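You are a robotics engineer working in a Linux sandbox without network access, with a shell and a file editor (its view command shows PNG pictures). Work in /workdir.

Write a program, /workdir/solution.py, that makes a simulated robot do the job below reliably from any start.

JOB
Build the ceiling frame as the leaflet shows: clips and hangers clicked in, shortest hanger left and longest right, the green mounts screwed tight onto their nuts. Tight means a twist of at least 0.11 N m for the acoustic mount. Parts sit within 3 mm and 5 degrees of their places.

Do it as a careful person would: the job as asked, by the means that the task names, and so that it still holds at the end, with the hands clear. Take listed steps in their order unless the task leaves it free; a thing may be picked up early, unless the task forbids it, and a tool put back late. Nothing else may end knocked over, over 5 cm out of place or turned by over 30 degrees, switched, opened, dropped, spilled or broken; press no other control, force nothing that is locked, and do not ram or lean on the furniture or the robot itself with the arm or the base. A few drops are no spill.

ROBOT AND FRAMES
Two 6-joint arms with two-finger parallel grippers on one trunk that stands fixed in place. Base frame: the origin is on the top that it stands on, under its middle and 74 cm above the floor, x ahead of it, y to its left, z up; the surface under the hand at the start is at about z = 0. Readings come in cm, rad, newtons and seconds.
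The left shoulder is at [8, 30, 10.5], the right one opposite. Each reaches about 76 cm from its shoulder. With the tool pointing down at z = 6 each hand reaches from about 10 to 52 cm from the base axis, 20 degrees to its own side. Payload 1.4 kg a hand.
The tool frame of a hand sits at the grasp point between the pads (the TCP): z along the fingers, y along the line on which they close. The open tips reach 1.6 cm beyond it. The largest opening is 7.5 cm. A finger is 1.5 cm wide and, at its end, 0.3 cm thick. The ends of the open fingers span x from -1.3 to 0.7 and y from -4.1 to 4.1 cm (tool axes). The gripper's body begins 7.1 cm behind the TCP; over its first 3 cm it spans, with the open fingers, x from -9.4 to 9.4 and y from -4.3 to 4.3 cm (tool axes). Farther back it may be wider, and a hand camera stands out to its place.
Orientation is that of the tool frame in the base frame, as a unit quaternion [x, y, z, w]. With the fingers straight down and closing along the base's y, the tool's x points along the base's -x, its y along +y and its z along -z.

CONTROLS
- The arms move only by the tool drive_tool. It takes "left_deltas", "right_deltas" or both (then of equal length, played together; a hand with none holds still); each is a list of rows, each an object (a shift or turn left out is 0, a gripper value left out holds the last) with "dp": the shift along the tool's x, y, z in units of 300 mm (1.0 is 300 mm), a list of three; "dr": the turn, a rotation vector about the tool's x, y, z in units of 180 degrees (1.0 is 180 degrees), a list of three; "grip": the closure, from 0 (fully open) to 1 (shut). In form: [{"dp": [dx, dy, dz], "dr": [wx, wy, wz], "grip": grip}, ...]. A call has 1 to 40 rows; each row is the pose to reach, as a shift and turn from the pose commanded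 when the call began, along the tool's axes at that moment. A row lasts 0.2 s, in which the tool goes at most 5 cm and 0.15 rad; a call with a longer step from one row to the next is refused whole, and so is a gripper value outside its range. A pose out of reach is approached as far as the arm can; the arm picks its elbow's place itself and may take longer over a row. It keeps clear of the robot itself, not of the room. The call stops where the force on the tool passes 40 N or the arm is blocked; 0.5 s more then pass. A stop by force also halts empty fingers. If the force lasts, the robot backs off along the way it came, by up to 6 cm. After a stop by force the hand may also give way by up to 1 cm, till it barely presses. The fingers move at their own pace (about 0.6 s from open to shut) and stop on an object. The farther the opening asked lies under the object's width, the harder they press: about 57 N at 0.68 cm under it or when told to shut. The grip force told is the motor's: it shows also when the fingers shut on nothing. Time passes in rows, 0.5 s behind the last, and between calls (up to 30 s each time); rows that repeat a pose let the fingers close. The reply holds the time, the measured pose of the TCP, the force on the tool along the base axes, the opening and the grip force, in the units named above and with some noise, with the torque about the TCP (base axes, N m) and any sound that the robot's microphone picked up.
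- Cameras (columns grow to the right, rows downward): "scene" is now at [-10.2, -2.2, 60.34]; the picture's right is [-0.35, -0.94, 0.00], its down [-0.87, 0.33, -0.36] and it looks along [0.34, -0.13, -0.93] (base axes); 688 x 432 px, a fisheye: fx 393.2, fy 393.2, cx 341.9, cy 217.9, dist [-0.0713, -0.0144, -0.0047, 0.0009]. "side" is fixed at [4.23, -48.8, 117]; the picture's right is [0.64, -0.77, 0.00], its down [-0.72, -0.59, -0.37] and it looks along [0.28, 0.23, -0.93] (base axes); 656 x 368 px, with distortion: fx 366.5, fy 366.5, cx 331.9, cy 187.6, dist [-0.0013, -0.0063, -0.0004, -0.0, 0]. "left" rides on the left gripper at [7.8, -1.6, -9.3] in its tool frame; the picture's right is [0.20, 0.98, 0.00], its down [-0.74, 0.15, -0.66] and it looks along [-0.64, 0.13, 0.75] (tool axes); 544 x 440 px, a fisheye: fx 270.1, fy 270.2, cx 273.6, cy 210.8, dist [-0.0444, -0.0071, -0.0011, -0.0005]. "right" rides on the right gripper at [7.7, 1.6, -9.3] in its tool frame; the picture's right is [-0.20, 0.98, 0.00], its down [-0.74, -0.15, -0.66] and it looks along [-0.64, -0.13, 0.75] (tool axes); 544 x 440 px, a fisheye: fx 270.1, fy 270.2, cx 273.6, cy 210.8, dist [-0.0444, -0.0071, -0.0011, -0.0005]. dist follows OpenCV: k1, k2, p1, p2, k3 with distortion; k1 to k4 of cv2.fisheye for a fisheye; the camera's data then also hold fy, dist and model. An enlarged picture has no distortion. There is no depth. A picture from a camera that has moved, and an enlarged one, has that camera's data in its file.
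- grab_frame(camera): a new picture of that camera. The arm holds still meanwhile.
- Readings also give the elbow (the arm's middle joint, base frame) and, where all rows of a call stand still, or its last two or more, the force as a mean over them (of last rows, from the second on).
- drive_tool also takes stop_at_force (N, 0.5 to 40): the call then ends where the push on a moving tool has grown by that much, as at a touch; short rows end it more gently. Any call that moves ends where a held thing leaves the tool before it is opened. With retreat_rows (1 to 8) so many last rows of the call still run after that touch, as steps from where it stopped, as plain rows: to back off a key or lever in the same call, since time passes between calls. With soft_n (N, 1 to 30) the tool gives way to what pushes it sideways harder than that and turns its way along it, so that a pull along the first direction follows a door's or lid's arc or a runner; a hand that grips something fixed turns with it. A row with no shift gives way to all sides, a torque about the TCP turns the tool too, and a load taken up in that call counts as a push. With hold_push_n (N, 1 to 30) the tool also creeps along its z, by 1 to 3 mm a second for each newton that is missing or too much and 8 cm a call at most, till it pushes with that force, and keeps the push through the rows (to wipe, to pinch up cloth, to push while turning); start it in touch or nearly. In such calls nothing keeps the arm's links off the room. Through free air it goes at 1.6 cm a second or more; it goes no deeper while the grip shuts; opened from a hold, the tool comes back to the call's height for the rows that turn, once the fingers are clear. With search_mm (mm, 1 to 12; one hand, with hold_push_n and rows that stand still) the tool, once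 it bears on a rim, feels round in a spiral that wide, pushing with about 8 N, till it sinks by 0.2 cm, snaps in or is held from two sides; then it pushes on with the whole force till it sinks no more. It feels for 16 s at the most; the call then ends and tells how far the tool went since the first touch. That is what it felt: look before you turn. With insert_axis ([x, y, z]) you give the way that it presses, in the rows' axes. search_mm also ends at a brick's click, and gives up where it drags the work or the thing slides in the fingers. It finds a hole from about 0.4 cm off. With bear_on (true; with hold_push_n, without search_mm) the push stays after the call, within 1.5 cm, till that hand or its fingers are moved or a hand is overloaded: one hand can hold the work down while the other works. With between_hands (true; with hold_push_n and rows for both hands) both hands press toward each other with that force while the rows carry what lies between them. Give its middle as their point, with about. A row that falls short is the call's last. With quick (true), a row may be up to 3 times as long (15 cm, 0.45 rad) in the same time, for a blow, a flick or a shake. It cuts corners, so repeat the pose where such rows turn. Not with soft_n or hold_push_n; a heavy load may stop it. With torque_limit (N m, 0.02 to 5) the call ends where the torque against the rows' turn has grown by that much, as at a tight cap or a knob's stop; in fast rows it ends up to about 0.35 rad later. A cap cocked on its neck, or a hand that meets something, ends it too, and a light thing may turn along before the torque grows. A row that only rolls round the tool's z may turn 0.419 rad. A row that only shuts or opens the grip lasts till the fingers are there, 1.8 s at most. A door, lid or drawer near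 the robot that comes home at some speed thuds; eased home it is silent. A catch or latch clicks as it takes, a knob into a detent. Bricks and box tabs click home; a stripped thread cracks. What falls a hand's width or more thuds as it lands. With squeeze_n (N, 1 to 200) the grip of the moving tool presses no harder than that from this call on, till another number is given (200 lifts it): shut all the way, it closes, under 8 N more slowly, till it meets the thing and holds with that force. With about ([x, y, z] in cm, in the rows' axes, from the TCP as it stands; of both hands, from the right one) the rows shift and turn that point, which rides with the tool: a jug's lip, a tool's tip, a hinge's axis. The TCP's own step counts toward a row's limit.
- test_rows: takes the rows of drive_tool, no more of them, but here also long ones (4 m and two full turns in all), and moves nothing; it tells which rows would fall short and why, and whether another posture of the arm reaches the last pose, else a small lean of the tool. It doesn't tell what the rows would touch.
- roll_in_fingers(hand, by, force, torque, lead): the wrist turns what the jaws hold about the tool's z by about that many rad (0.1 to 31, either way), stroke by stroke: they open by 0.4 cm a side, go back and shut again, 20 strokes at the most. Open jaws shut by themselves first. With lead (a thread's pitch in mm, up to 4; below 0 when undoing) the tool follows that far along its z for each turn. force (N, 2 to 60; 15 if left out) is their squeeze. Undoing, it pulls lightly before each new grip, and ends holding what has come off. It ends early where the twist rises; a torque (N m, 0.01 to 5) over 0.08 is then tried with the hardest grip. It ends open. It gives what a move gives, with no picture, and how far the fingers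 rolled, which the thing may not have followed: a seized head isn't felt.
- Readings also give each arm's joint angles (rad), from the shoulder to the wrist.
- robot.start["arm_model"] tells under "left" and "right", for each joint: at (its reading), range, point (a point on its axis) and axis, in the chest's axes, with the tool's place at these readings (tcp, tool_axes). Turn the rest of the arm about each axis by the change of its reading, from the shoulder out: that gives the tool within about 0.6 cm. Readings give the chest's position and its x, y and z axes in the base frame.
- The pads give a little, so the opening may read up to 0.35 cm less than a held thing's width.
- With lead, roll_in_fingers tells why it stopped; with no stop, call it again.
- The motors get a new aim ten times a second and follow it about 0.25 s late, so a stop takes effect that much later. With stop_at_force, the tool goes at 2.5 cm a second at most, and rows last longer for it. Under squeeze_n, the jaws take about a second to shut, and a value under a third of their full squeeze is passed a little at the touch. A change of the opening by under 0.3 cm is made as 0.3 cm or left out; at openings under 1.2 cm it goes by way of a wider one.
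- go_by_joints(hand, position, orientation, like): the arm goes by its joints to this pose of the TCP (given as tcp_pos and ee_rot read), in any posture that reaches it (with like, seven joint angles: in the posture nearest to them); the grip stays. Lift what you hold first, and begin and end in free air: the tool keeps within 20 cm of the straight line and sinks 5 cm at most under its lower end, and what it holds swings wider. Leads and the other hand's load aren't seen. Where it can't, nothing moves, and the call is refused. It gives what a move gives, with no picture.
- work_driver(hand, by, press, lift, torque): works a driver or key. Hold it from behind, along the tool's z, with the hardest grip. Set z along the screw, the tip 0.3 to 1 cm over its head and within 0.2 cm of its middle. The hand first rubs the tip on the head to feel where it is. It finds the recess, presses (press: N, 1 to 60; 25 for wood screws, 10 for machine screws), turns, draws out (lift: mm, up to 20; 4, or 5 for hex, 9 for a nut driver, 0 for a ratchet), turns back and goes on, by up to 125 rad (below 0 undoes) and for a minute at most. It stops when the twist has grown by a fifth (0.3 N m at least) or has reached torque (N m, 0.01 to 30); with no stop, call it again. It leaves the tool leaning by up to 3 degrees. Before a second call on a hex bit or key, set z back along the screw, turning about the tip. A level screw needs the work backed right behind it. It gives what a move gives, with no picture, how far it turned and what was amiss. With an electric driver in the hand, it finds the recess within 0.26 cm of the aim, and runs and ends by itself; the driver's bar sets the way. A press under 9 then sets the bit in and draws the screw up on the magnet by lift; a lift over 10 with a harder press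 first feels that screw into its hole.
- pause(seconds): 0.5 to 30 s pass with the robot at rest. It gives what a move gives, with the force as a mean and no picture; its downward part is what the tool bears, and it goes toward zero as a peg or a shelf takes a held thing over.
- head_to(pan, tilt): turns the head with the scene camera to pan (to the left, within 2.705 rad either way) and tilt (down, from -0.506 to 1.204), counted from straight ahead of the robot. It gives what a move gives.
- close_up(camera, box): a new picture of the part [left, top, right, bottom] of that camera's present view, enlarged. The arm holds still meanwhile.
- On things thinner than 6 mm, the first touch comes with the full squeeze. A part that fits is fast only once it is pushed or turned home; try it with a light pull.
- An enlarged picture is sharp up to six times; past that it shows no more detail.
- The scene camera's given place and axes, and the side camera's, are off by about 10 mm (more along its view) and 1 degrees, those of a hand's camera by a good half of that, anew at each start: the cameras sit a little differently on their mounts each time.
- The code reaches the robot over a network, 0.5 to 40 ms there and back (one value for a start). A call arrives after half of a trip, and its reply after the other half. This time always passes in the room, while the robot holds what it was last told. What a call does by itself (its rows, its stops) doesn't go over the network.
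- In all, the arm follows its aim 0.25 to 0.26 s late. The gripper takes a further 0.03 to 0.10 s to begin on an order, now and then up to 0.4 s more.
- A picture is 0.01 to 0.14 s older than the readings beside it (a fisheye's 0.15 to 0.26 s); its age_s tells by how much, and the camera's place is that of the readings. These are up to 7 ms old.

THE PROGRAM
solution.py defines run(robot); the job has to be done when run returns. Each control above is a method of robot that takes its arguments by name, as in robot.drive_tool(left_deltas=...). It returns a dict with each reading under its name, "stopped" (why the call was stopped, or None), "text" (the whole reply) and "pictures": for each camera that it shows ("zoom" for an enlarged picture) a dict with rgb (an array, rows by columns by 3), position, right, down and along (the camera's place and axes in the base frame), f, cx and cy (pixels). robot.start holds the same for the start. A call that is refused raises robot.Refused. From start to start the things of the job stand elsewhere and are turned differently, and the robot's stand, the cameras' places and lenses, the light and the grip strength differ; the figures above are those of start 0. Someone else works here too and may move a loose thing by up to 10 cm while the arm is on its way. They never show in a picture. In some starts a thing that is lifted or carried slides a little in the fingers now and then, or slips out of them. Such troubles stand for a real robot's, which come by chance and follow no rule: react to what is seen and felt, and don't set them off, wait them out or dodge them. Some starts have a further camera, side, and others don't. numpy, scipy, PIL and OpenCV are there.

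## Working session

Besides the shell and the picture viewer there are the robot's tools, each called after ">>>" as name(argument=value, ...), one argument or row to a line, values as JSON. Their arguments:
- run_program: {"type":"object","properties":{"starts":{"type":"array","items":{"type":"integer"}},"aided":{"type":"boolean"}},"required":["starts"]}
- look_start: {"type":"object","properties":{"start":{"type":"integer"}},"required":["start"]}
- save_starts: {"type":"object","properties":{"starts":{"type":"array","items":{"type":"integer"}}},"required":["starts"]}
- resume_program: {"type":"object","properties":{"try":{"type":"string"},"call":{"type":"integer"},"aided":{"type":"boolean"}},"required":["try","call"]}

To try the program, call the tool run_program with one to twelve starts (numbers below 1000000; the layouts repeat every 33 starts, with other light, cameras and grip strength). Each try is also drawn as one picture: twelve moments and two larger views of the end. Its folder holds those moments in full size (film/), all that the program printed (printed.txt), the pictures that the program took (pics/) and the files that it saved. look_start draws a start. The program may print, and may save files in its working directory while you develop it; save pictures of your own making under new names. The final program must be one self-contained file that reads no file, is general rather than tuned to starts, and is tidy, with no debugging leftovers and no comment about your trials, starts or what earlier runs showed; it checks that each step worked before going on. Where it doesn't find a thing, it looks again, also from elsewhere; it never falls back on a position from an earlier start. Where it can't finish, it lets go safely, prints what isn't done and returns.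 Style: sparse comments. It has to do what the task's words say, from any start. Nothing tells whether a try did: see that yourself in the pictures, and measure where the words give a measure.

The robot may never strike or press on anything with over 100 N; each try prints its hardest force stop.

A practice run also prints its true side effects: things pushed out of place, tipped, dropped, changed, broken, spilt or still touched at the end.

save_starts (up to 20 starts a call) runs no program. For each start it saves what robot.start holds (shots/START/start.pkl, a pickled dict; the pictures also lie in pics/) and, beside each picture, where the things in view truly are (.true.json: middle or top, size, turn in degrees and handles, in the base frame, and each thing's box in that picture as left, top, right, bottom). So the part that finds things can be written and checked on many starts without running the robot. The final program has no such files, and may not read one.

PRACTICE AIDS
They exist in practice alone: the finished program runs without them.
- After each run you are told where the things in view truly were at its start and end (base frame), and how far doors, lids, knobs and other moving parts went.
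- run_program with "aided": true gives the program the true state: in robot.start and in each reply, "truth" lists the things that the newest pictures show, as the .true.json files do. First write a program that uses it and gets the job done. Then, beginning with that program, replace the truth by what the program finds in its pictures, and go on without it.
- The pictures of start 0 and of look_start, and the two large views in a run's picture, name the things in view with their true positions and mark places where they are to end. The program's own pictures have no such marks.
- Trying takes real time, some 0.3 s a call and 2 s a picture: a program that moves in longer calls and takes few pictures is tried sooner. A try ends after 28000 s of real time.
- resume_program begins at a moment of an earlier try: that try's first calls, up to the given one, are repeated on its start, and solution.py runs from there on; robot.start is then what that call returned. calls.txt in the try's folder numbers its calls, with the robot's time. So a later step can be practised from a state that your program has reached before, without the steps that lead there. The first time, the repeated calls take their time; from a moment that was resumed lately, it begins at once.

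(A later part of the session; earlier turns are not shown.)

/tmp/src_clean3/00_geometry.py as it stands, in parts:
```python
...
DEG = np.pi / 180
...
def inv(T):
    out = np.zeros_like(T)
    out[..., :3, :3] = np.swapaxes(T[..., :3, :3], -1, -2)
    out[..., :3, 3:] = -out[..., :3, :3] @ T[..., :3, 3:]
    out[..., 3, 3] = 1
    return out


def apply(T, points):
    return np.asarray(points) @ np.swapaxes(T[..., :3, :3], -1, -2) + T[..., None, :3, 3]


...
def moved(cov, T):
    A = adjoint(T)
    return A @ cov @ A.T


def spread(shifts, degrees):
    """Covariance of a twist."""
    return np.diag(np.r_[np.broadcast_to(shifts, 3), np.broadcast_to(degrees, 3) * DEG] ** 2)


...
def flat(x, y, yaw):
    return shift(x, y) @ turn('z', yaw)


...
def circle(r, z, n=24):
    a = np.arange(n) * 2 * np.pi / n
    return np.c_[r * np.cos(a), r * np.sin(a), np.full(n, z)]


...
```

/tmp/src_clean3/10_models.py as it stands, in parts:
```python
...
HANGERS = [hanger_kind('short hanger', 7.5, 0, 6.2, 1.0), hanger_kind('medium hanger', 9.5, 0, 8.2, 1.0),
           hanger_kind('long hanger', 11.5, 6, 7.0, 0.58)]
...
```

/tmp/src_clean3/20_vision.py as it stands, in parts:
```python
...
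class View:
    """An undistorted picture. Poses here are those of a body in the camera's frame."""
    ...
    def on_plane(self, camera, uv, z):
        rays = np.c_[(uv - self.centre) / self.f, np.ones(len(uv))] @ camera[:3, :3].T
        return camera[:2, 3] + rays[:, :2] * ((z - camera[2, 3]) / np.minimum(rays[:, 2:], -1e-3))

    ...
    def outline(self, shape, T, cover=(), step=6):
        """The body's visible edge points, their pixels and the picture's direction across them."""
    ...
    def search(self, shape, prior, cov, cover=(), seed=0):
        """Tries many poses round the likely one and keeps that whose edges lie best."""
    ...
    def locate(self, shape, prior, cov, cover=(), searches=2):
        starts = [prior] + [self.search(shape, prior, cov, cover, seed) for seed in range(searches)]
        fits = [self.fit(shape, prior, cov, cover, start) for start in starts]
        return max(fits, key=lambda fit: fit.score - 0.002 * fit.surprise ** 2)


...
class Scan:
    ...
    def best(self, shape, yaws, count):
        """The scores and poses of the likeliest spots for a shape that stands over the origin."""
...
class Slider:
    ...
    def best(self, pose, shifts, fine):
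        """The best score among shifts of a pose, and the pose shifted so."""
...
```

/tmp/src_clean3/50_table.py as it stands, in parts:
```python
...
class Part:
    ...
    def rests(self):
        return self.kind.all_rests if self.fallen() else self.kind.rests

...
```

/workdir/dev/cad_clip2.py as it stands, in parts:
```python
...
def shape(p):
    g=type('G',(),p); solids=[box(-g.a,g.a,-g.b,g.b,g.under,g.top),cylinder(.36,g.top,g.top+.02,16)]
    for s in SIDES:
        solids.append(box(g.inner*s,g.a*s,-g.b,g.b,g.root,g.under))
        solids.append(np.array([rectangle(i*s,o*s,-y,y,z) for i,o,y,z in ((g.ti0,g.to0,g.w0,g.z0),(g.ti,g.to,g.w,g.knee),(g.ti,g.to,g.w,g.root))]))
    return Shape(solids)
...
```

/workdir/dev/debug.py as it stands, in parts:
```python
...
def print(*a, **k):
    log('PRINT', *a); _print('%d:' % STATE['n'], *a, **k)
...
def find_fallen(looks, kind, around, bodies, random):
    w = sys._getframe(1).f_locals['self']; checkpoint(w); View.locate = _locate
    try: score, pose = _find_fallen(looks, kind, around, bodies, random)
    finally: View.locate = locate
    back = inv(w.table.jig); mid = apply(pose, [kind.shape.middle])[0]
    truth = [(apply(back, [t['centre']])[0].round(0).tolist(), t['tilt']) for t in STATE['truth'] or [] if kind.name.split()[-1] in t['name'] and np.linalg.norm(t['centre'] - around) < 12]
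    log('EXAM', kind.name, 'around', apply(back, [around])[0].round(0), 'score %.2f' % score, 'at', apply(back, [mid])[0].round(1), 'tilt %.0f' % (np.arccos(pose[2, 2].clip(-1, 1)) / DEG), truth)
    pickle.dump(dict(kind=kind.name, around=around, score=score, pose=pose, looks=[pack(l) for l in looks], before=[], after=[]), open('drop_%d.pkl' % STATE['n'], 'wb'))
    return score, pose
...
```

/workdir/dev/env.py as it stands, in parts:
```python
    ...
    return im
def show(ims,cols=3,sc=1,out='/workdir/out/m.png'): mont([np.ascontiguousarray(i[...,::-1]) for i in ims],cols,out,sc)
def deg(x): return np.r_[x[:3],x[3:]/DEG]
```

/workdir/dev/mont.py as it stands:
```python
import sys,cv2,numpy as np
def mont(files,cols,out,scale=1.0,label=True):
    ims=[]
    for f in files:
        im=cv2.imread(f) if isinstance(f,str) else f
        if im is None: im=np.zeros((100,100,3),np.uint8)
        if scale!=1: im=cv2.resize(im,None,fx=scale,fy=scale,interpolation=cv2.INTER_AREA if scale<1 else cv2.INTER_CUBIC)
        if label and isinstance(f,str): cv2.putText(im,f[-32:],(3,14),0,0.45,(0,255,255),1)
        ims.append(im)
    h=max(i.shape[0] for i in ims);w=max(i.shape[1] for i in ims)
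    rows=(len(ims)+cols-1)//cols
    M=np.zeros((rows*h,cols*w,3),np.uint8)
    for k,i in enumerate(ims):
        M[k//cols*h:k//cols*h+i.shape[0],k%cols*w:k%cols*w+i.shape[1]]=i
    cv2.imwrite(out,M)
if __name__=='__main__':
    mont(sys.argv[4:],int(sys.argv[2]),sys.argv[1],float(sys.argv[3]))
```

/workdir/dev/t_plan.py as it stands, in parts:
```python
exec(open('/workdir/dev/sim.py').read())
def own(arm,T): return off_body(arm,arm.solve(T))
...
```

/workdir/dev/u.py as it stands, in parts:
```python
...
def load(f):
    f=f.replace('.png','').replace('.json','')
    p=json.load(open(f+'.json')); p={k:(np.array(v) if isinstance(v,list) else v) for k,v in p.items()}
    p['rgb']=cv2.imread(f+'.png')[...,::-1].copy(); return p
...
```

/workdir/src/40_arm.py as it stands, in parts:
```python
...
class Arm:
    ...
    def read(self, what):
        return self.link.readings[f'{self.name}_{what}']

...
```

```bash
cd /workdir; python3 - <<'E'
import glob,re,numpy as np
for f in sorted(glob.glob('/workdir/runs/0[4-6]*/log.txt')):
    L=open(f).read().split('\n')
    for i,l in enumerate(L):
        if 'trouble in pick' in l and 'met something' in l:
            j=max(k for k in range(i) if '> pick' in L[k])
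            hop=[x for x in L[j-8:j] if 'HOP' in x][-1:]
            print(f.split('/')[3],L[j][12:], hop[0][12:110] if hop else '')
            for x in L[j:i]:
                if ' . drive' in x:
                    m=re.search(r'drive \w (\d+).*?\[([^\]]*)\] F \[([^\]]*)\]',x); print('     ',m[1],m[2],'| F',m[3], x.split(' w ')[-1][8:90])
E
```

```text
042_start57 > pick left long channel  HOP long channel left [25.7  1.6  0.9] lean 0 to [30.1 23.3  3.5] lean 0 w 4.7 PLACE cost 2.7
      28 23.77  2.21  6.57 | F  2.  -1.6  0.7  
      5 23.71  2.53  4.45 | F 0.6 0.3 0.3  
      4 24.01  2.49  3.1  | F  0.6 -1.8  6.9  
      2 24.03  2.51  3.11 | F  2.1 -2.1  8.4  
      6 23.97  2.42  3.23 | F 0.6 0.  0.8  
042_start57 > pick right long channel  HOP long channel right [25.9  1.9  0.9] lean 0 to [20.8 -1.8  2.3] lean 0 w 4.7 spot cost 5.5
      26 25.49  2.45  6.57 | F -0.1 -1.9 -0.9  
      4 25.46  2.73  4.63 | F -0.5 -1.   0.5  
      4 25.53  2.76  3.25 | F -0.1  0.2  6.1  
      3 25.51  2.73  3.16 | F -0.9  0.1  9.3  
      6 26.23  3.13  3.54 | F -0.5  0.6 -0.3  
044_start18 > pick right mount  HOP mount right [ 28.6 -11.2   4.1] lean 31 to [ 23.7 -57.4   3.5] lean 40 w 3.2 spot cost 17.1
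      27  26.06 -13.55   8.57 | F 1.4 1.9 0.7  
      5  26.89 -13.41   6.44 | F -0.7  1.5 -0.1  
      5  27.84 -12.84   4.91 | F -2.  -1.3  2.5  
      2  27.85 -12.84   4.88 | F -4.1 -0.2  8.4  
      6  29.45 -12.06   6.49 | F -0.7  0.6 -0.5  
045_start27 > pick right mount  HOP mount right [ 33.6 -22.7   3. ] lean 35 to [ 32.5 -22.7   4.3] lean 35 w 2.9 rough spot cost 3
      7  29.87 -21.66   7.29 | F 3.2 1.  1.9 
      5  31.67 -22.1    5.3  | F  0.5 -0.4 -0.1 
      4  32.36 -22.28   4.4  | F -13.7   2.7   7.9  
      5  32.68 -22.01   4.68 | F -9.2  1.4  0.8  
045_start27 > pick right mount  HOP mount right [ 34.3 -23.    2.8] lean 29 to [ 34.9 -22.2   3.9] lean 29 w 3.8 rough spot cost 4
      6  33.22 -21.68  10.31 | F -0.2 -0.7 -0.5 
      18  35.3  -23.12   7.68 | F -1.6  0.5  0.3  
      5  34.32 -22.29   5.7  | F  0.8 -0.3  1.   
      5  33.99 -21.63   4.76 | F  2.2 -2.5  5.5  
      3  33.87 -21.77   4.62 | F  0.9 -3.4  9.1  
      6  33.7  -21.58   4.83 | F  2.8 -3.2  1.2  
045_start27 > pick right mount  HOP mount right [ 33.6 -22.7   2.9] lean 47 to [ 33.  -22.8   4.3] lean 47 w 2.9 rough spot cost 3
      6  33.3  -21.67   8.64 | F  0.9  0.3 -0.2  right hand out of reach, approached as far as the arm can: row 5 (row 5: joint 4 
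      19  29.77 -21.44   6.73 | F -0.1 -0.5  0.8 
      4  31.01 -21.79   5.45 | F 0.  0.1 1.3 
      5  32.94 -22.13   4.19 | F -5.4 -0.4  7.3  
      5  35.27 -21.52   6.82 | F  0.   0.9 -0.2 
045_start27 > pick right mount  HOP mount right [ 34.  -22.9   2.9] lean 5 to [ 33.6 -22.9   4.3] lean 5 w 2.9 rough spot cost 3.1
      6  32.98 -21.3   10.41 | F -0.6  0.1 -0.8 
      10  32.75 -22.05   9.02 | F -3.5  0.   3.5  
      6  33.07 -22.18   8.53 | F -6.1  5.8 20.4  
      12  34.89 -21.47   8.7  | F -0.3  1.5  0.9 
045_start27 > pick right mount  HOP mount right [ 33.9 -22.9   2.6] lean 15 to [ 34.  -22.9   4.1] lean 15 w 2.9 rough spot cost 4
      6  34.02 -21.9   13.07 | F  0.7  0.9 -0.9 
      4  32.62 -21.85   8.13 | F -2.2 -1.  -0.9 
      5  32.77 -21.84   6.91 | F -5.  -1.6  6.5  
      3  32.75 -21.8    6.88 | F -6.5 -2.6 14.2  
      9  32.88 -21.87   7.   | F -2.9 -1.4  2.8  
045_start27 > pick right mount  HOP mount right [ 33.7 -22.8   2.7] lean 6 to [ 33.1 -22.7   3. ] lean 6 w 2.9 rough spot cost 5.5
      6  33.51 -21.38  10.69 | F -0.7 -0.7 -1.  
      4  32.46 -22.08   7.66 | F 0.3 2.1 5.8  
      5  32.75 -21.61   6.22 | F  3.5 -1.   1.5 stops so far: 1, the hardest at 52 N | stopped in row 5 (right hand): the force on
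045_start27 > pick right mount  HOP mount right [ 33.8 -22.9   2.9] lean 29 to [ 32.8 -22.8   4.5] lean 29 w 2.9 rough spot cost 3
      6  32.22 -20.57   9.82 | F -0.1  3.4 -6.8  stops so far: 1, the hardest at 52 N
      6  30.97 -22.93   8.85 | F 0.9 1.2 0.7 heard: pop | stops so far: 1, the hardest at 52 N
      7  32.2  -22.67   6.28 | F -2.5 -2.1  3.7  stops so far: 1, the hardest at 52 N
      3  32.35 -22.52   6.04 | F -3.  -2.7  7.9  stops so far: 1, the hardest at 52 N
      5  32.77 -22.38   6.15 | F -1.3 -2.8  0.2  stops so far: 1, the hardest at 52 N
045_start27 > pick right mount  HOP mount right [ 34.6 -23.1   2.7] lean 28 to [ 34.  -23.4   3.9] lean 28 w 2.9 rough spot cost 3
      6  32.65 -20.95  11.13 | F -0.8 -0.6 -0.9 stops so far: 1, the hardest at 52 N
      15  31.89 -23.5    7.28 | F -0.8  0.2 -0.3 stops so far: 1, the hardest at 52 N
      4  32.38 -23.18   6.26 | F -1.3 -0.3  4.1 stops so far: 1, the hardest at 52 N
      3  32.85 -22.98   5.55 | F -0.5  0.4  3.6  stops so far: 1, the hardest at 52 N
      3  32.73 -22.95   5.51 | F  0.9 -0.3  0.5  stops so far: 1, the hardest at 52 N
      2  32.27 -23.06   5.5  | F 3.6 1.6 1.6  stops so far: 1, the hardest at 52 N
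      4  32.64 -23.02   4.86 | F -4.3 -3.5 13.5  stops so far: 1, the hardest at 52 N
      8  34.34 -22.35   5.57 | F -4.5 -1.3 -1.7  stops so far: 1, the hardest at 52 N
045_start27 > pick right mount  HOP mount right [ 35.3 -22.8   3.1] lean 37 to [ 34.9 -23.2   3.9] lean 37 w 2.9 rough spot cost 1
      24  32.59 -24.02   6.89 | F  0.9 -1.4  1.4 stops so far: 1, the hardest at 52 N
      5  33.59 -23.26   5.05 | F 0.5 0.3 0.4 stops so far: 1, the hardest at 52 N
      5  34.99 -23.21   4.04 | F -7.8 -9.  13.   stops so far: 1, the hardest at 52 N
      8  39.08 -21.31   8.29 | F  1.   0.2 -0.4 stops so far: 1, the hardest at 52 N
045_start27 > pick right mount  HOP mount right [ 38.  -23.1   3.1] lean 20 to [ 37.6 -23.2   4.6] lean 20 w 2.9 rough spot cost 2
      33  35.92 -23.3    8.11 | F -0.8 -0.7  1.3  stops so far: 1, the hardest at 52 N
      5  36.55 -22.83   5.72 | F -1.  -1.5 -0.1  stops so far: 1, the hardest at 52 N
      4  37.33 -22.94   4.52 | F -1.8 -1.2  2.9  stops so far: 1, the hardest at 52 N
      2  37.33 -22.88   4.42 | F -5.  -1.3  8.3  stops so far: 1, the hardest at 52 N
      6  38.41 -22.52   5.02 | F -2.6 -1.2  0.   stops so far: 1, the hardest at 52 N
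045_start27 > pick right mount  HOP mount right [ 38.1 -23.1   2.9] lean 12 to [ 37.7 -22.5   4.5] lean 12 w 2.9 rough spot cost 2
      6  38.46 -22.47  10.45 | F  0.2 -0.6 -2.4  stops so far: 1, the hardest at 52 N
      28  36.25 -20.99   9.4  | F -3.5  0.3  5.6  stops so far: 1, the hardest at 52 N
      8  35.99 -20.63   9.02 | F -10.1  -1.   20.4 stops so far: 1, the hardest at 52 N
      12  35.96 -20.45   9.15 | F -3.7  0.6  4.9  stops so far: 1, the hardest at 52 N
045_start27 > pick right mount  HOP mount right [ 38.8 -23.3   2.3] lean 19 to [ 38.5 -22.5   3.9] lean 19 w 2.9 rough spot cost 4
      6  38.31 -20.21  13.2  | F -1.6 -0.8 -1.4 stops so far: 1, the hardest at 52 N
      3  38.27 -20.96   7.78 | F  0.1 -0.2  0.9 stops so far: 1, the hardest at 52 N
      5  38.58 -20.94   6.85 | F 2.6 0.5 9.5  stops so far: 1, the hardest at 52 N
      6  38.42 -20.98   6.97 | F  0.7 -0.8 -0.3 stops so far: 1, the hardest at 52 N
045_start27 > pick right mount  HOP mount right [ 38.6 -23.2   2.4] lean 26 to [ 37.9 -23.2   4. ] lean 26 w 2.9 rough spot cost 5
      30  35.54 -23.41   7.41 | F -0.7  0.8  1.  stops so far: 1, the hardest at 52 N
      4  36.25 -22.48   5.81 | F -0.8  0.2  0.6 stops so far: 1, the hardest at 52 N
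      5  37.48 -22.21   4.75 | F -3.7 -1.8  5.2  stops so far: 1, the hardest at 52 N
      3  37.65 -22.27   4.61 | F -7.  -3.6 10.2  stops so far: 1, the hardest at 52 N
      7  38.31 -21.99   5.08 | F -4.2 -2.8 -1.1  stops so far: 1, the hardest at 52 N
045_start27 > pick right mount  HOP mount right [ 38.6 -22.3   2.9] lean 8 to [ 38.4 -21.9   4.4] lean 8 w 2.9 rough spot cost 1.8
      3  38.39 -21.33   8.08 | F -1.9 -0.8 -0.2 stops so far: 1, the hardest at 52 N
      4  38.31 -21.16   6.25 | F 3.2 0.5 0.3 stops so far: 1, the hardest at 52 N
      5  38.79 -21.06   5.42 | F 2.7 1.7 9.1  stops so far: 1, the hardest at 52 N
      6  38.67 -20.93   5.63 | F 2.2 0.3 1.   stops so far: 1, the hardest at 52 N
045_start27 > pick right mount  HOP mount right [ 38.5 -22.2   2.6] lean 24 to [ 38.6 -21.9   4.5] lean 24 w 2.9 rough spot cost 3
      6  38.34 -20.9   10.37 | F  0.7  0.8 -0.8 stops so far: 1, the hardest at 52 N
      5  38.36 -19.77   8.4  | F -3.2 -2.3 -1.4 stops so far: 1, the hardest at 52 N
      5  38.69 -20.04   8.04 | F  1.9  1.7 12.3  stops so far: 1, the hardest at 52 N
      8  38.2  -20.51   8.34 | F  1.   1.3 -0.2 stops so far: 1, the hardest at 52 N
045_start30 > pick right clip  HOP clip right [29.3 21.6  3.8] lean 39 to [16.8  9.9  2.7] lean 24 w 4.2 spot cost 9.3
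      18 29.06 15.82  7.87 | F -0.3 -2.3 -0.8  
      5 28.07 17.65  6.16 | F -0.1 -1.3  0.1  
      4 28.37 18.26  5.5  | F -2.1 -5.5  4.1  
      3 28.4  18.28  5.43 | F -2.1 -6.7  6.7  
      3 28.42 18.29  5.34 | F -1.7 -8.9 11.5  
      7 28.59 18.6   5.86 | F -1.  -6.7  1.   
045_start33 > pick right long channel  HOP long channel right [ 34.3 -39.3   0.9] lean 0 to [ 44.2 -19.6   3.5] lean 0 w 4.7 PLACE cost 2
      10  32.57 -37.63   6.03 | F -3.8  0.5 -0.6  
      4  32.34 -37.4    4.37 | F -0.7 -0.4 -0.4  
      5  32.47 -37.44   2.74 | F  1.1 -1.7  6.5  
      2  32.44 -37.49   2.71 | F  1.3 -0.9 11.1  
      7  32.4  -37.58   2.86 | F -1.6  1.2 -0.3  
045_start33 > pick left short hanger  HOP short hanger left [7.9 0.5 1.7] lean 42 to [36.1 15.2  2.6] lean 42 w 4.0 rough spot cost 21.6
      14 11.62  3.62  5.89 | F  0.3 -0.1 -0.3  
      5 10.03  2.59  3.99 | F  2.8  0.7 -0.1  
      4 9.01 1.42 2.82 | F 0.6 3.7 5.1  
      2 9.02 1.42 2.81 | F 0.7 2.3 5.   
      2 9.1  1.44 2.81 | F -3.8  4.3  7.5  
      5 8.98 0.48 4.46 | F -0.2 -0.2  0.   
045_start45 > pick left mount  HOP mount left [38.4 27.3  3. ] lean 27 to [37.5 28.1  4. ] lean 27 w 2.9 rough spot cost 2.9
      29 34.82 29.05  7.71 | F -2.3 -0.3 -2.5  
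      5 35.23 28.85  5.47 | F -0.1  0.1 -0.2  
      5 35.84 28.34  4.62 | F -12.2   8.4  12.5  
      8 36.85 28.22  5.22 | F -7.3  2.6  0.2  
045_start52 > pick right mount  HOP mount right [ 32.8 -31.9   3.1] lean 2 to [ 32.8 -31.9   4.1] lean 2 w 2.9 rough spot cost 2.3
      30  33.91 -33.15   8.19 | F -0.8 -0.1 -1.3  
      5  34.1  -33.07   7.53 | F -3.3 -1.7 12.2  
      8  34.36 -33.46   7.74 | F -4.8 -0.3  1.4  
045_start52 > pick right mount  HOP mount right [ 32.8 -31.9   2.9] lean 2 to [ 32.8 -31.9   4.3] lean 2 w 2.9 rough spot cost 5.6
      1  34.28 -33.27   7.96 | F  0.4 -0.1 -0.9  
      4  34.12 -33.28   7.49 | F -5.2  1.4  3.5  
      3  34.06 -33.24   7.46 | F -8.7  0.4 10.6  
      7  34.15 -33.45   7.68 | F -6.3  1.7  2.3  
048_start13 > pick right mount  HOP mount right [ 36.5 -31.7   3. ] lean 13 to [ 36.6 -31.5   3.8] lean 13 w 2.9 rough spot cost 2
      7  38.71 -30.46   7.6  | F -3.1  1.  -0.8 
      5  38.52 -30.77   6.7  | F 2.3 0.1 6.9 
      3  38.53 -30.8    6.62 | F  1.2  0.6 10.9  
      7  37.68 -31.07   6.86 | F -0.4  0.6  0.4 
048_start22 > pick right mount  HOP mount right [ 39.  -11.8   2.4] lean 10 to [ 38.3 -12.1   3.7] lean 10 w 2.9 rough spot cost 3
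      15  38.37 -12.65   7.46 | F -3.8 -1.5 -1.4 
      4  38.59 -12.68   5.93 | F -4.1 -1.   0.5 
      4  38.57 -12.46   5.05 | F 0.4 1.6 4.4  
      3  38.54 -12.45   4.99 | F 2.  1.2 9.9  
      6  38.31 -12.37   5.16 | F  0.1 -0.2 -0.4 
048_start22 > pick right mount  HOP mount right [ 38.7 -12.7   2.8] lean 15 to [ 38.9 -12.6   4.2] lean 15 w 2.9 rough spot cost 4
      6  38.14 -13.06   9.8  | F 1.6 0.2 0.4 
      5  38.35 -11.7    8.43 | F -3.9 -1.5 -0.5 
      5  38.8  -11.84   6.19 | F 0.6 0.2 0.7 
      5  38.92 -12.2    4.66 | F -2.   0.4  2.9 
      2  38.94 -12.22   4.64 | F -2.8  0.5  4.6 
      2  38.96 -12.23   4.61 | F -1.7 -0.2  7.2  
      5  38.98 -12.25   4.67 | F 0.1 1.2 2.2 
048_start22 > pick right mount  HOP mount right [ 38.6 -12.7   3. ] lean 14 to [ 37.9 -12.4   4. ] lean 14 w 2.9 rough spot cost 4
      6  39.13 -12.07   9.02 | F -0.1  0.3 -0.5 
      3  38.17 -11.5    8.28 | F -1.3 -1.4  0.  
      5  37.72 -11.68   5.79 | F 1.1 0.8 0.9 
      4  37.75 -12.38   4.42 | F 1.3 0.4 3.2  
      2  37.76 -12.42   4.32 | F  0.5 -1.1  4.9  
      2  37.75 -12.38   4.28 | F -2.2 -1.5  5.4  
      2  37.74 -12.39   4.27 | F -1.5 -2.9  8.3  
      6  37.68 -12.47   4.44 | F -2.1 -0.6 -0.5  
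048_start22 > pick right mount  HOP mount right [ 38.5 -12.7   3. ] lean 13 to [ 38.  -12.4   3.7] lean 13 w 2.9 rough spot cost 8
      6  37.9  -12.07   8.63 | F -1.2 -1.9 -0.4 
      1  38.02 -11.6    7.52 | F -3.6 -1.9 -0.8 
      5  38.1  -11.67   5.42 | F 2.9 0.5 3.   
      4  38.12 -12.39   4.8  | F 2.7 2.4 9.5  
      6  37.91 -12.37   5.06 | F 1.2 1.2 0.2 
048_start22 > pick right mount  HOP mount right [ 38.6 -12.6   2.9] lean 31 to [ 38.1 -11.8   4.2] lean 31 w 3.8 rough spot cost 3
      5  37.99 -12.32   8.92 | F -2.3 -0.4 -0.8 
      16  37.07 -13.09   7.81 | F 0.8 0.6 0.4  
      5  37.81 -12.44   5.78 | F -2.1 -1.  -1.   
      5  38.76 -11.1    4.19 | F  0.7 -0.9  3.7  
      2  38.75 -11.09   4.16 | F -1.2 -1.4  5.3  
      2  38.74 -11.08   4.14 | F -1.  -2.   6.6  
      2  38.74 -11.09   4.13 | F -1.5 -3.5 10.1  
      7  39.54 -10.81   4.89 | F -2.6 -2.8 -0.9  
048_start24 > pick left long channel  HOP long channel left [23.1  3.4  0.9] lean 0 to [27.7 25.1  3.5] lean 0 w 4.7 PLACE cost 2.7
      16 24.07  2.19  6.62 | F -1.7  1.9  0.  
      5 23.96  2.35  4.57 | F  0.4 -0.6  0.8 
      5 24.01  2.31  3.09 | F  0.7 -2.   5.9 
      2 24.04  2.34  3.07 | F  1.8 -4.1 10.3 
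      7 24.09  2.29  3.35 | F  1.1 -2.5  0.1 
048_start24 > pick left long channel  HOP long channel left [23.5  3.7  0.9] lean 16 to [27.7 25.5  3.6] lean 16 w 4.7 PLACE cost 3.1
      6 24.18  2.5   8.21 | F  0.  -0.9 -0.1 
      4 22.97  2.71  6.84 | F  0.4 -0.5  0.3 
      5 23.26  2.56  4.97 | F -0.6 -0.6  0.7 
      5 23.78  2.72  3.19 | F -2.4  2.2  4.6 
      2 23.77  2.71  3.14 | F -4.   2.1  7.8 
      5 24.87  1.64  3.31 | F -1.2  0.5  0.3 
048_start26 > pick left medium hanger  HOP medium hanger left [41.  24.3  1.3] lean 38 to [13.4 -2.7  8.9] lean 52 w 1.0 spot cost 7.6
      8 37.72 19.93  5.29 | F -0.6  2.6 -0.4  
      4 38.51 20.31  4.21 | F  0.6 -0.2  2.1  
      3 38.57 20.3   4.11 | F -0.1 -1.5  1.7  the left forearm leant on something, up to 8 N
      3 38.62 20.28  3.96 | F  0.7 -2.6  2.9  the left forearm leant on something, up to 9 N
      3 38.53 20.31  3.91 | F -0.6 -0.5  4.8  the left forearm leant on something, up to 10 N
      6 37.88 23.07  2.02 | F -1.1  1.2  1.2  the left forearm leant on something, up to 17 N | stops so far: 1, the hardest at
048_start26 > pick right mount  HOP mount right [ 39.9 -19.6   5.9] lean 69 to [ 47.5 -45.6   2.3] lean 41 w 3.2 spot cost 17.2
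      18  38.08 -22.92   9.   | F -0.9 -0.1  0.7  stops so far: 1, the hardest at 52 N
      4  38.72 -21.25   8.02 | F -0.3  0.6  0.5  stops so far: 1, the hardest at 52 N
      5  39.   -19.96   7.33 | F -3.3 -8.   5.1  stops so far: 1, the hardest at 52 N
      3  39.   -19.9    7.27 | F  -6.7 -10.3   7.1  stops so far: 1, the hardest at 52 N
      5  39.68 -18.35   8.81 | F  0.  -0.5 -0.6  stops so far: 1, the hardest at 52 N
051_start236 > pick left mount  HOP snatch mount left [39.2 16.4  3.2] lean 24 to [38.9 18.1  4.3] lean 24 w 3.8 rough spot cost 2
      21 38.19 19.91  8.18 | F -0.5 -0.4 -0.7 
      5 37.89 18.97  6.06 | F -0.4  2.5  0.1 
      5 38.01 18.77  5.94 | F  2.7  8.2 11.5  
      7 38.32 18.68  6.25 | F -0.1  6.1  0.6  
053_start406 > pick right mount  HOP snatch mount right [ 35.2 -22.5   3. ] lean 14 to [ 35.6 -21.6   4.5] lean 14 w 3.8 rough spot
      22  36.25 -23.38   8.61 | F -0.7 -0.6  1.3 
      5  36.07 -23.04   6.16 | F -0.5 -1.3  0.2 
      5  36.28 -22.46   4.7  | F  0.9 -3.4  4.6 
      2  36.38 -22.41   4.65 | F  0.1 -3.9  8.9 
      6  36.78 -21.99   4.95 | F 1. 0. 1. 
053_start412 > pick left mount  HOP snatch mount left [33.4 17.8  3. ] lean 12 to [33.3 17.6  5.1] lean 12 w 3.2 rough spot cost 1
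      10 34.26 15.88  8.8  | F -1.5  1.   0.3  
      5 34.85 15.57  6.94 | F -1.1 -0.1  0.5  
      5 34.93 15.75  6.3  | F -0.3 -1.1 10.5  
      7 35.42 15.59  6.52 | F -1.   0.7  0.   
053_start412 > pick left mount  HOP snatch mount left [33.6 17.7  2.8] lean 32 to [33.5 18.3  5.2] lean 32 w 3.2 rough spot cost 2
      5 35.81 15.41 10.3  | F -0.7  0.  -0.4  
      27 35.1  19.36  8.76 | F  0.4 -0.9  0.9  
      5 34.69 18.87  7.52 | F 0.3 2.1 8.3  
      6 35.21 17.87  7.98 | F  0.4 -0.5 -0.2  
053_start424 > pick left mount  HOP snatch mount left [34.8  8.3  3. ] lean 15 to [34.8  8.5  5.3] lean 15 w 3.2 rough spot cost 1
      29 34.64  9.53  8.96 | F -2.2  2.5 -0.9  
      5 34.58  9.08  6.94 | F  0.2 -0.1  0.8  
      5 34.6   9.02  6.72 | F  0.2  0.8 12.8  
      8 35.41  8.05  7.13 | F -1.9  3.8 -2.9  
054_start409 > pick right mount  HOP snatch mount right [ 36.9 -32.7   3.2] lean 10 to [ 36.7 -32.7   5.7] lean 10 w 3.2 rough spot
      24  35.1  -33.3    9.65 | F 0.1 0.8 0.5  
      5  34.62 -33.21   6.96 | F  1.6 -1.   0.4  
      4  35.27 -33.11   5.94 | F  0. -1.  5.  
      3  35.26 -33.02   5.93 | F -4.8 -2.6 12.2  
      8  37.07 -33.71   6.89 | F 1.4 0.4 0.2  
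```

```bash
cd /workdir; cat dev/sim.py | head -60; cat src/20_vision.py | sed -n 1,175p
```

```text
exec(open('/workdir/dev/env.py').read())
class FakeRobot:
    class Refused(Exception): pass
    def __init__(self,s): self.start=pickle.load(open(f'/workdir/shots/{s}/start.pkl','rb'))
NAMES={'long channel':LONG,'short channel':SHORT,'saddle clip':CLIP,'acoustic mount':MOUNT,**{k.name:k for k in HANGERS}}
def part_of(t):
    k=NAMES[t['name']]; rest=k.rests[0]
    return Part(k,rest,flat(*t['centre'][:2],t['yaw']*DEG)@rest)
def world(s):
    w=Worker(FakeRobot(s)); B=pickle.load(open('/workdir/out/boards.pkl','rb'))[s]
    w.table.jig=flat(36 if B[0,3]>32.5 else 30,B[1,3],heading(B)); w.table.leaflet=w.table.jig@shift(17.2)@turn('y',32*DEG)
    w.table.loose=[part_of(t) for t in json.load(open(f'/workdir/shots/{s}/pics/000_scene.true.json'))['things']]
    for p in w.table.loose: p.vague=False
    for a in w.arms: a.ready=True
    return w
def resume(folder,n):
    import os; os.chdir('/tmp'); g=globals()
    if 'restore' not in g: exec(open('/workdir/dev/debug.py').read(),g)
    class R(FakeRobot):
        def pause(self,seconds): return {**self.start,'text':'','stopped':None}
    return restore(R(0),folder,n)
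# ---------------------------------------------------------------- vision

class View:
    """An undistorted picture. Poses here are those of a body in the camera's frame."""

    def __init__(self, picture):
        self.rgb = picture['rgb']
        self.f = picture['f']
        self.centre = np.array([picture['cx'], picture['cy']])
        self.given = camera_pose(picture)
        self.log = cv2.GaussianBlur(np.log(self.rgb.astype('f4') + 25), (0, 0), 0.8)
        self.edges = self.field = None

    def pixels(self, Q):
        return Q[..., :2] / np.maximum(Q[..., 2:], 0.1) * self.f + self.centre

    def inside(self, uv, margin=3):
        return ((uv > margin) & (uv < np.array(self.rgb.shape[1::-1]) - 1 - margin)).all(-1)

    def on_plane(self, camera, uv, z):
        rays = np.c_[(uv - self.centre) / self.f, np.ones(len(uv))] @ camera[:3, :3].T
        return camera[:2, 3] + rays[:, :2] * ((z - camera[2, 3]) / np.minimum(rays[:, 2:], -1e-3))

    def edge_pixels(self):
        """Pixels on edges, and the direction across each."""
        if self.edges is None:
            gx, gy = slopes(self.log)
            a, b, c = (gx * gx).sum(2), (gy * gy).sum(2), (gx * gy).sum(2)
            angle = 0.5 * np.arctan2(2 * c, a - b)
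            size = 1000 * np.sqrt(0.5 * (a + b + np.hypot(a - b, 2 * c)))
            found = cv2.Canny((size * np.cos(angle)).astype('i2'), (size * np.sin(angle)).astype('i2'),
                              50, 90, L2gradient=True)
            v, u = np.nonzero(found)
            self.edges = np.c_[u, v], angle[v, u]
        return self.edges

    def distances(self):
        if self.field is None:
            uv, angle = self.edge_pixels()
            self.field = edge_distances(uv[:, ::-1], angle, self.rgb.shape[:2])
        return self.field

    def disregard(self, shape, T):
        """Forgets the edge pixels that lie along a body's edges."""
        _, known, across = self.outline(shape, T, step=1.5)
        far = edge_distances(np.round(known[:, ::-1]).astype(int), np.arctan2(across[:, 1], across[:, 0]),
                             self.rgb.shape[:2])
        uv, angle = self.edge_pixels()
        keep = far[sector_of(angle), uv[:, 1], uv[:, 0]] > 2.5
        self.edges, self.field = (uv[keep], angle[keep]), None

    def beside(self, cover, margin=5):
        """Which pixels lie neither on nor behind bodies."""
        mask = np.zeros(self.rgb.shape[:2], 'u1')
        for shape, T, _ in cover:
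            for solid in shape.placed(T):
                corners = self.pixels(solid.reshape(-1, 3)).clip(-9999, 9999).astype('i4')
                if solid[..., 2].min() > 1:
                    cv2.fillConvexPoly(mask, cv2.convexHull(corners), 1)
        return cv2.dilate(mask, np.ones((margin, margin))) == 0

    def blank(self, cover):
        uv, angle = self.edge_pixels()
        keep = self.beside(cover)[uv[:, 1], uv[:, 0]]
        self.edges, self.field = (uv[keep], angle[keep]), None

    def drop_grain(self):
        """Forgets the edge pixels that do not stand out from their surroundings."""
        steep = np.clip(500 * self.steepness(), 0, 255).astype('u1')
        uv, angle = self.edge_pixels()
        keep = (steep > 2.5 * np.minimum(cv2.medianBlur(steep, 31), 50))[uv[:, 1], uv[:, 0]]
        self.edges, self.field = (uv[keep], angle[keep]), None

    def steepness(self):
        return np.linalg.norm(np.dstack(slopes(self.log)), axis=2)

    def novelty(self, earlier):
        """How much of an edge each pixel is on that an earlier picture from the same place does not have."""
        u, v = np.meshgrid(*map(np.arange, self.rgb.shape[1::-1]))
        rays = np.dstack([u - self.centre[0], v - self.centre[1], np.full(u.shape, self.f)])
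        at = earlier.pixels(rays @ self.given[:3, :3].T @ earlier.given[:3, :3]).astype('f4')
        old = cv2.remap(earlier.steepness(), at[..., 0], at[..., 1], cv2.INTER_LINEAR, borderMode=cv2.BORDER_REPLICATE)
        return np.clip(self.steepness() - 1.5 * cv2.dilate(old, None) - 0.04, 0, 0.3)

    def outline(self, shape, T, cover=(), step=6):
        """The body's visible edge points, their pixels and the picture's direction across them."""
        edge, fraction = shape.edge_points(inv(T)[:3, 3], step / self.f)
        Q = apply(T, shape.at(edge, fraction))
        keep = (Q[:, 2] > 1) & self.inside(self.pixels(Q))
        for other, place, slack in list(cover) + [(shape, T, 0)]:
            back = inv(place)
            keep[keep] = ~other.hides(back[:3, 3], apply(back, Q[keep]), slack)
        edge, fraction = edge[keep], fraction[keep]
        uv = self.pixels(Q[keep])
        along = self.pixels(apply(T, shape.at(edge, fraction + 1e-3))) - uv
        along /= np.linalg.norm(along, axis=1, keepdims=True) + 1e-12
        return shape.at(edge, fraction), uv, along[:, ::-1] * [1, -1]

    def hits(self, shape, T, cover):
        """For the body's visible edge points, a quarter of a cm apart, whether a remembered edge runs there."""
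        _, uv, across = self.outline(shape, T, cover, 0.25 * self.f / T[2, 3])
        u, v = np.round(uv).astype(int).T
        return self.distances()[sector_of(np.arctan2(across[:, 1], across[:, 0])), v, u] < 2.5

    def crossings(self, uv, across, reach):
        """Offsets and weights of the strongest edges along short lines through uv."""
        steps = np.arange(-reach - 2, reach + 3)
        profile = 0
        for side in (-2, 0, 2):
            at = ((uv + side * across[:, ::-1] * [1, -1])[:, None] + steps[:, None] * across[:, None]).astype('f4')
            profile += cv2.remap(self.log, at[..., 0], at[..., 1], cv2.INTER_LINEAR,
                                 borderMode=cv2.BORDER_REPLICATE) / 3
        slope = np.linalg.norm(profile[:, 2:] - profile[:, :-2], axis=2)
        a, b, c = slope[:, :-2], slope[:, 1:-1], slope[:, 2:]
        strength = np.where((b >= a) & (b > c), b, 0)
        offset = steps[2:-2] + 0.5 * (a - c) / np.minimum(a - 2 * b + c, -1e-6)
        best = np.argsort(-strength, 1)[:, :6]
        strength = np.take_along_axis(strength, best, 1)
        return np.take_along_axis(offset, best, 1), (strength / (strength + 0.08)) ** 2

    def fit(self, shape, prior, cov, cover=(), start=None, reach=8):
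        """Draws the body's edges onto the picture's, given its likely pose and the spread of that."""
        T = prior if start is None else start
        stiffness = np.linalg.inv(cov)
        for reach in (reach, max(reach // 2, 4), 3):
            points, uv, across = self.outline(shape, T, cover)
            if len(points) < 12:
                return Fit(prior, np.zeros((6, 6)))
            offsets, strengths = self.crossings(uv, across, reach)
            for width in np.geomspace(reach / 2, max(reach / 6, 0.8), 6):
                Q = apply(T, points)
                errors = offsets - ((self.pixels(Q) - uv) * across).sum(1)[:, None]
                votes = strengths * np.exp(-0.5 * (errors / width) ** 2)
                total = votes.sum(1)
                weight = total / (total + 0.15) * np.minimum(2 * total, 1)
                error = (votes * errors).sum(1) / (total + 1e-9)
                g = np.c_[across, -(across * Q[:, :2]).sum(1) / Q[:, 2]] * (self.f / Q[:, 2:]) @ T[:3, :3]
                J = np.c_[g, np.cross(points, g)]
                weighted = J.T * weight / max(1.2, width) ** 2
                away = untwist(inv(prior) @ T)
                T = T @ twist(np.linalg.solve(weighted @ J + stiffness, weighted @ error - stiffness @ away))
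        marks = shape.telltale(*points.T)
        return Fit(T, weighted @ J, len(points), np.average(weight, weights=shape.emphasis(points)),
                   np.average(weight, weights=(marks == 0) + 1e-3), marks @ (weight - 0.25),
                   np.sqrt(away @ stiffness @ away))

    def search(self, shape, prior, cov, cover=(), seed=0):
        """Tries many poses round the likely one and keeps that whose edges lie best."""
        points, _, across = self.outline(shape, prior, cover)
        if len(points) < 12:
            return prior
        random = np.random.default_rng(seed)
        some = np.argsort(random.random(len(points)) / shape.emphasis(points))[:200]
        points, emphasis = points[some].astype('f4'), shape.emphasis(points[some])
        sector = sector_of(np.arctan2(across[some, 1], across[some, 0]))
        root = np.linalg.cholesky(cov).T
        tries = random.normal(size=(2000, 6))
        for width, keep, jitter in ((8, 80, .4), (6, 50, .25), (4, 30, .15), (3, 20, .08), (2, 1, 0)):
            uv = self.pixels(apply((prior @ twist(tries @ root)).astype('f4'), points))
            u, v = np.clip(uv + 0.5, 0, np.array(self.rgb.shape[1::-1]) - 1).astype(int).transpose(2, 0, 1)
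            score = np.where(self.inside(uv, 0), np.exp(-self.distances()[sector, v, u] / width), 0.25)
            score = score @ emphasis / emphasis.sum()
            tries = tries[np.argsort(0.002 * (tries ** 2).sum(1) - score)[:keep]]
            tries = np.vstack([tries, np.repeat(tries, 800 // keep, 0)
                               + jitter * random.normal(size=(800 // keep * keep, 6))])
        return prior @ twist(tries[0] @ root)

    def locate(self, shape, prior, cov, cover=(), searches=2):
        starts = [prior] + [self.search(shape, prior, cov, cover, seed) for seed in range(searches)]
        fits = [self.fit(shape, prior, cov, cover, start) for start in starts]
        return max(fits, key=lambda fit: fit.score - 0.002 * fit.surprise ** 2)


class Fit:
    """How well the picture bears out all edge points (score), the plain ones, and the telltale ones (proof)."""
```

```bash
cd /workdir; sed -n 1,130p src/50_table.py; cat runs/063_start575/printed.txt | uniq -c
```

```text
# ---------------------------------------------------------------- what is where

FIXED = spread(0.02, 0.05)


class Part:
    """A part; its rest is one of its kind's, or None where it does not lie flat on the table."""

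    def __init__(self, kind, rest, pose):
        self.kind, self.rest, self.pose = kind, rest, pose
        self.in_hand = self.grasp = self.width = self.place = None
        self.vague = True
        self.lost = self.fast = False
        self.turned = self.misses = 0
        self.tried = []

    def held(self):
        return self.in_hand is not None

    def balls_in_hand(self):
        return np.c_[apply(self.in_hand, self.kind.balls[:, :3]), self.kind.balls[:, 3]]

    def fallen(self):
        return not any(self.rest is rest for rest in self.kind.rests)

    def rests(self):
        return self.kind.all_rests if self.fallen() else self.kind.rests

    def doubt(self, far, degrees):
        if self.rest is None:
            return spread(far, degrees)
        along = 2.5 if self.vague and self.kind in CHANNELS else far
        return moved(spread((along, far, 0.06), (0.6, 0.8, degrees)), inv(self.rest))

    def lay(self, pose):
        self.pose = pose
        if self.rest is not None:
            T = pose @ self.kind.alike @ inv(self.rest)
            T = T[np.argmax(T[:, 2, 2] - 0.02 * (np.arange(len(T)) > 0))]
            self.pose = flat(*T[:2, 3], heading(T)) @ self.rest

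    def settle(self, pose):
        """Takes on any pose, and with it the rest that it is in, if it is in one."""
        self.rest, self.pose = None, pose
        middle = self.middle()
        for rest in self.kind.all_rests:
            upward = ((pose @ self.kind.alike)[:, 2, :3] @ rest[2, :3]).max()
            height = apply(rest, [self.kind.shape.middle])[0, 2]
            if upward > np.cos(min(0.18, 0.6 / self.kind.shape.radius)) and middle[2] < height + 0.7:
                self.rest = rest
        self.lay(pose)

    def middle(self):
        return apply(self.pose, [self.kind.shape.middle])[0]

    def corners(self, pose=None):
        grid = np.linspace(self.kind.shape.low, self.kind.shape.high, 5)
        return apply(self.pose if pose is None else pose, list(itertools.product(*grid.T)))


class Obstacles:
    def __init__(self, boxes):
        """boxes: (pose, low corner, high corner, growth) each."""
        self.back = inv(np.array([T @ shift(*(np.add(low, high) / 2)) for T, low, high, _ in boxes]))
        self.half = np.array([np.subtract(high, low) / 2 + grow for _, low, high, grow in boxes])

    def distance(self, points):
        """From each point to the nearest box, up to 12 cm."""
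        least = np.full(points.shape[:-1], 12.0)
        cloud = points.reshape(-1, 3)
        centre, size = (cloud.min(0) + cloud.max(0)) / 2, np.linalg.norm(np.ptp(cloud, axis=0)) / 2
        for back, half in zip(self.back, self.half):
            if np.linalg.norm(np.maximum(np.abs(apply(back, [centre])) - half, 0)) < size + 12:
                beyond = np.maximum(np.abs(apply(back, points)) - half, 0)
                least = np.minimum(least, np.sqrt((beyond ** 2).sum(-1)))
        return least


class Table:
    def __init__(self):
        self.jig = self.leaflet = None
        self.loose, self.fitted = [], []
        self.frame = JIG

    def fit_in(self, part, place):
        self.loose.remove(part)
        self.fitted.append(part)
        part.place, part.pose, part.fast = place, self.jig @ place, part.kind is not MOUNT
        self.reshape()

    def take_out(self, part, wrong_rod=True):
        self.fitted.remove(part)
        self.loose.append(part)
        part.tried += [part.place] * wrong_rod
        part.place, part.rest, part.turned = None, None, 0
        self.reshape()

    def reshape(self):
        self.frame = Shape(JIG.solids + [S for part in self.fitted for S in part.kind.shape.placed(part.place)])

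    def undone(self):
        """The kinds and places, in the leaflet's order, of the parts that are not fast yet."""
        return [(kind, place) for step in STEPS for kind, place in step
                if not any(part.place is place and part.fast for part in self.fitted)]

    def places_for(self, part):
        """The free places of a part. A mount takes the thread of one rod only and tries them longest first."""
        places = [place for kind, place in self.undone() if kind is part.kind]
        if part.kind is MOUNT:
            return [min(places, key=lambda place: (sum(place is other for other in part.tried), -place[2, 3]))]
        return places

    def bodies(self, but=None):
        """What may hide a loose part."""
        return [(self.frame, self.jig), (LEAFLET, self.leaflet), (PEDESTALS, np.eye(4))] + [
            (part.kind.shape, part.pose) for part in self.loose if part is not but and not part.held()]

    def obstacles(self, but=(), arm=None, q=None):
        boxes = [(self.jig, S.min((0, 1)), S.max((0, 1)), 0) for S in JIG.solids if np.ptp(S[..., 2]) > 1]
        boxes += [(self.leaflet, LEAFLET.low, LEAFLET.high, 0.5), (self.leaflet, (0, -17, 0), (16, 17, 30), 0), *STAND]
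        for part in self.loose + self.fitted:
            if part not in but and not part.held():
                grow = 0 if part in self.fitted else 0.5 if part.vague else 0.2
                boxes += [(part.pose, low, high, grow) for low, high in part.kind.boxes]
        if arm:
            q = arm.q() if q is None else q
            boxes += [(shift(*p), (0, 0, 0), (0, 0, 0), r) for p, r in zip(*arm.balls(q, 7.5)) if r > 1]
            boxes.append((arm.frames(q)[1], (0, 0, 0), LINKS[1][:3, 3], 4.5))
        return Obstacles(boxes)

      1 Setback: the long channel is gone
     25 Setback: the left hand has met something
      1 Not done: long hanger, mount, mount, mount
```

```bash
cd /workdir; cat dev/env.py | head -30; cat > /tmp/t575.py <<'E'
exec(open('/workdir/dev/sim.py').read())
np.set_printoptions(precision=2,suppress=True)
P='/workdir/runs/063_start575/pics/'
def view(n):
    d=json.load(open(P+'%03d_zoom.json'%n)); d['rgb']=cv2.imread(P+'%03d_zoom.png'%n)[...,::-1].copy(); return View(d)
K=HANGERS[2]; ims=[]
for n in (802,804,808,810,815,817):
    v=view(n); best=None
    mid=v.on_plane(v.given,np.array([np.array(v.rgb.shape[1::-1])/2]),1.2)[0]
    for a in range(0,360,20):
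        pose=flat(*mid,a*DEG)@K.rests[0]
        f=v.locate(K.shape,inv(v.given)@pose,moved(spread((1.2,1.2,0.8),(4,4,10)),inv(K.rests[0])),(),1)
        if best is None or f.score>best.score: best=f
    W=v.given@best.pose
    print(n,'score %.2f'%best.score,'axis pts',apply(W,[(0,0,1.5),(0,0,7),(0,0,10.2)]).round(2).tolist(),'x axis z %.2f y axis z %.2f z axis z %.2f'%tuple(W[2,:3]))
    im=(255*(v.rgb[...,::-1]/255)**.75).astype('u1').copy()
    for u in v.outline(K.shape,best.pose,(),3)[1]: cv2.circle(im,tuple(map(int,u)),1,(0,0,255),-1)
    im=cv2.resize(im,(560,560)); cv2.putText(im,str(n),(5,20),0,.7,(0,255,255),2); ims.append(im)
cv2.imwrite('/workdir/out/m.png',np.vstack([np.hstack(ims[:3]),np.hstack(ims[3:])]))
E
time python3 /tmp/t575.py
```

```text
import sys,json,glob,pickle,time; sys.path.insert(0,'/workdir/dev')
for _f in sorted(glob.glob('/workdir/src/*.py')): exec(compile(open(_f).read(),_f,'exec'))
from u import load,pin,save
from mont import mont
np.set_printoptions(precision=2,suppress=True,linewidth=170)
def draw(view,shape,T,cover=(),im=None,sc=1,col=(0,255,0),step=3):
    if im is None: im=cv2.resize(view.rgb,None,fx=sc,fy=sc,interpolation=cv2.INTER_CUBIC)
    _,uv,_=view.outline(shape,T,cover,step)
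    for u in (uv+.5)*sc-.5: im[int(round(u[1])),int(round(u[0]))]=col
    return im
def show(ims,cols=3,sc=1,out='/workdir/out/m.png'): mont([np.ascontiguousarray(i[...,::-1]) for i in ims],cols,out,sc)
def deg(x): return np.r_[x[:3],x[3:]/DEG]
802 score 0.57 axis pts [[31.68, 28.64, 0.94], [28.98, 33.38, 0.24], [27.4, 36.14, -0.17]] x axis z -0.99 y axis z -0.01 z axis z -0.13
804 score 0.58 axis pts [[31.61, 28.49, 0.97], [28.95, 33.25, 0.28], [27.4, 36.02, -0.12]] x axis z -0.99 y axis z -0.01 z axis z -0.12
808 score 0.54 axis pts [[31.22, 28.81, 0.29], [28.64, 33.64, -0.3], [27.14, 36.44, -0.65]] x axis z -0.99 y axis z -0.00 z axis z -0.11
810 score 0.53 axis pts [[31.12, 28.88, 0.17], [28.55, 33.7, -0.45], [27.05, 36.5, -0.81]] x axis z -0.99 y axis z -0.00 z axis z -0.11
815 score 0.37 axis pts [[31.12, 28.78, 0.82], [28.51, 33.55, -0.01], [26.99, 36.33, -0.49]] x axis z -0.98 y axis z 0.11 z axis z -0.15
817 score 0.32 axis pts [[31.54, 28.16, 1.06], [29.01, 33.01, 0.49], [27.53, 35.83, 0.16]] x axis z -0.99 y axis z -0.04 z axis z -0.10
real	0m9.615s
user	0m9.683s
sys	0m0.168s
```

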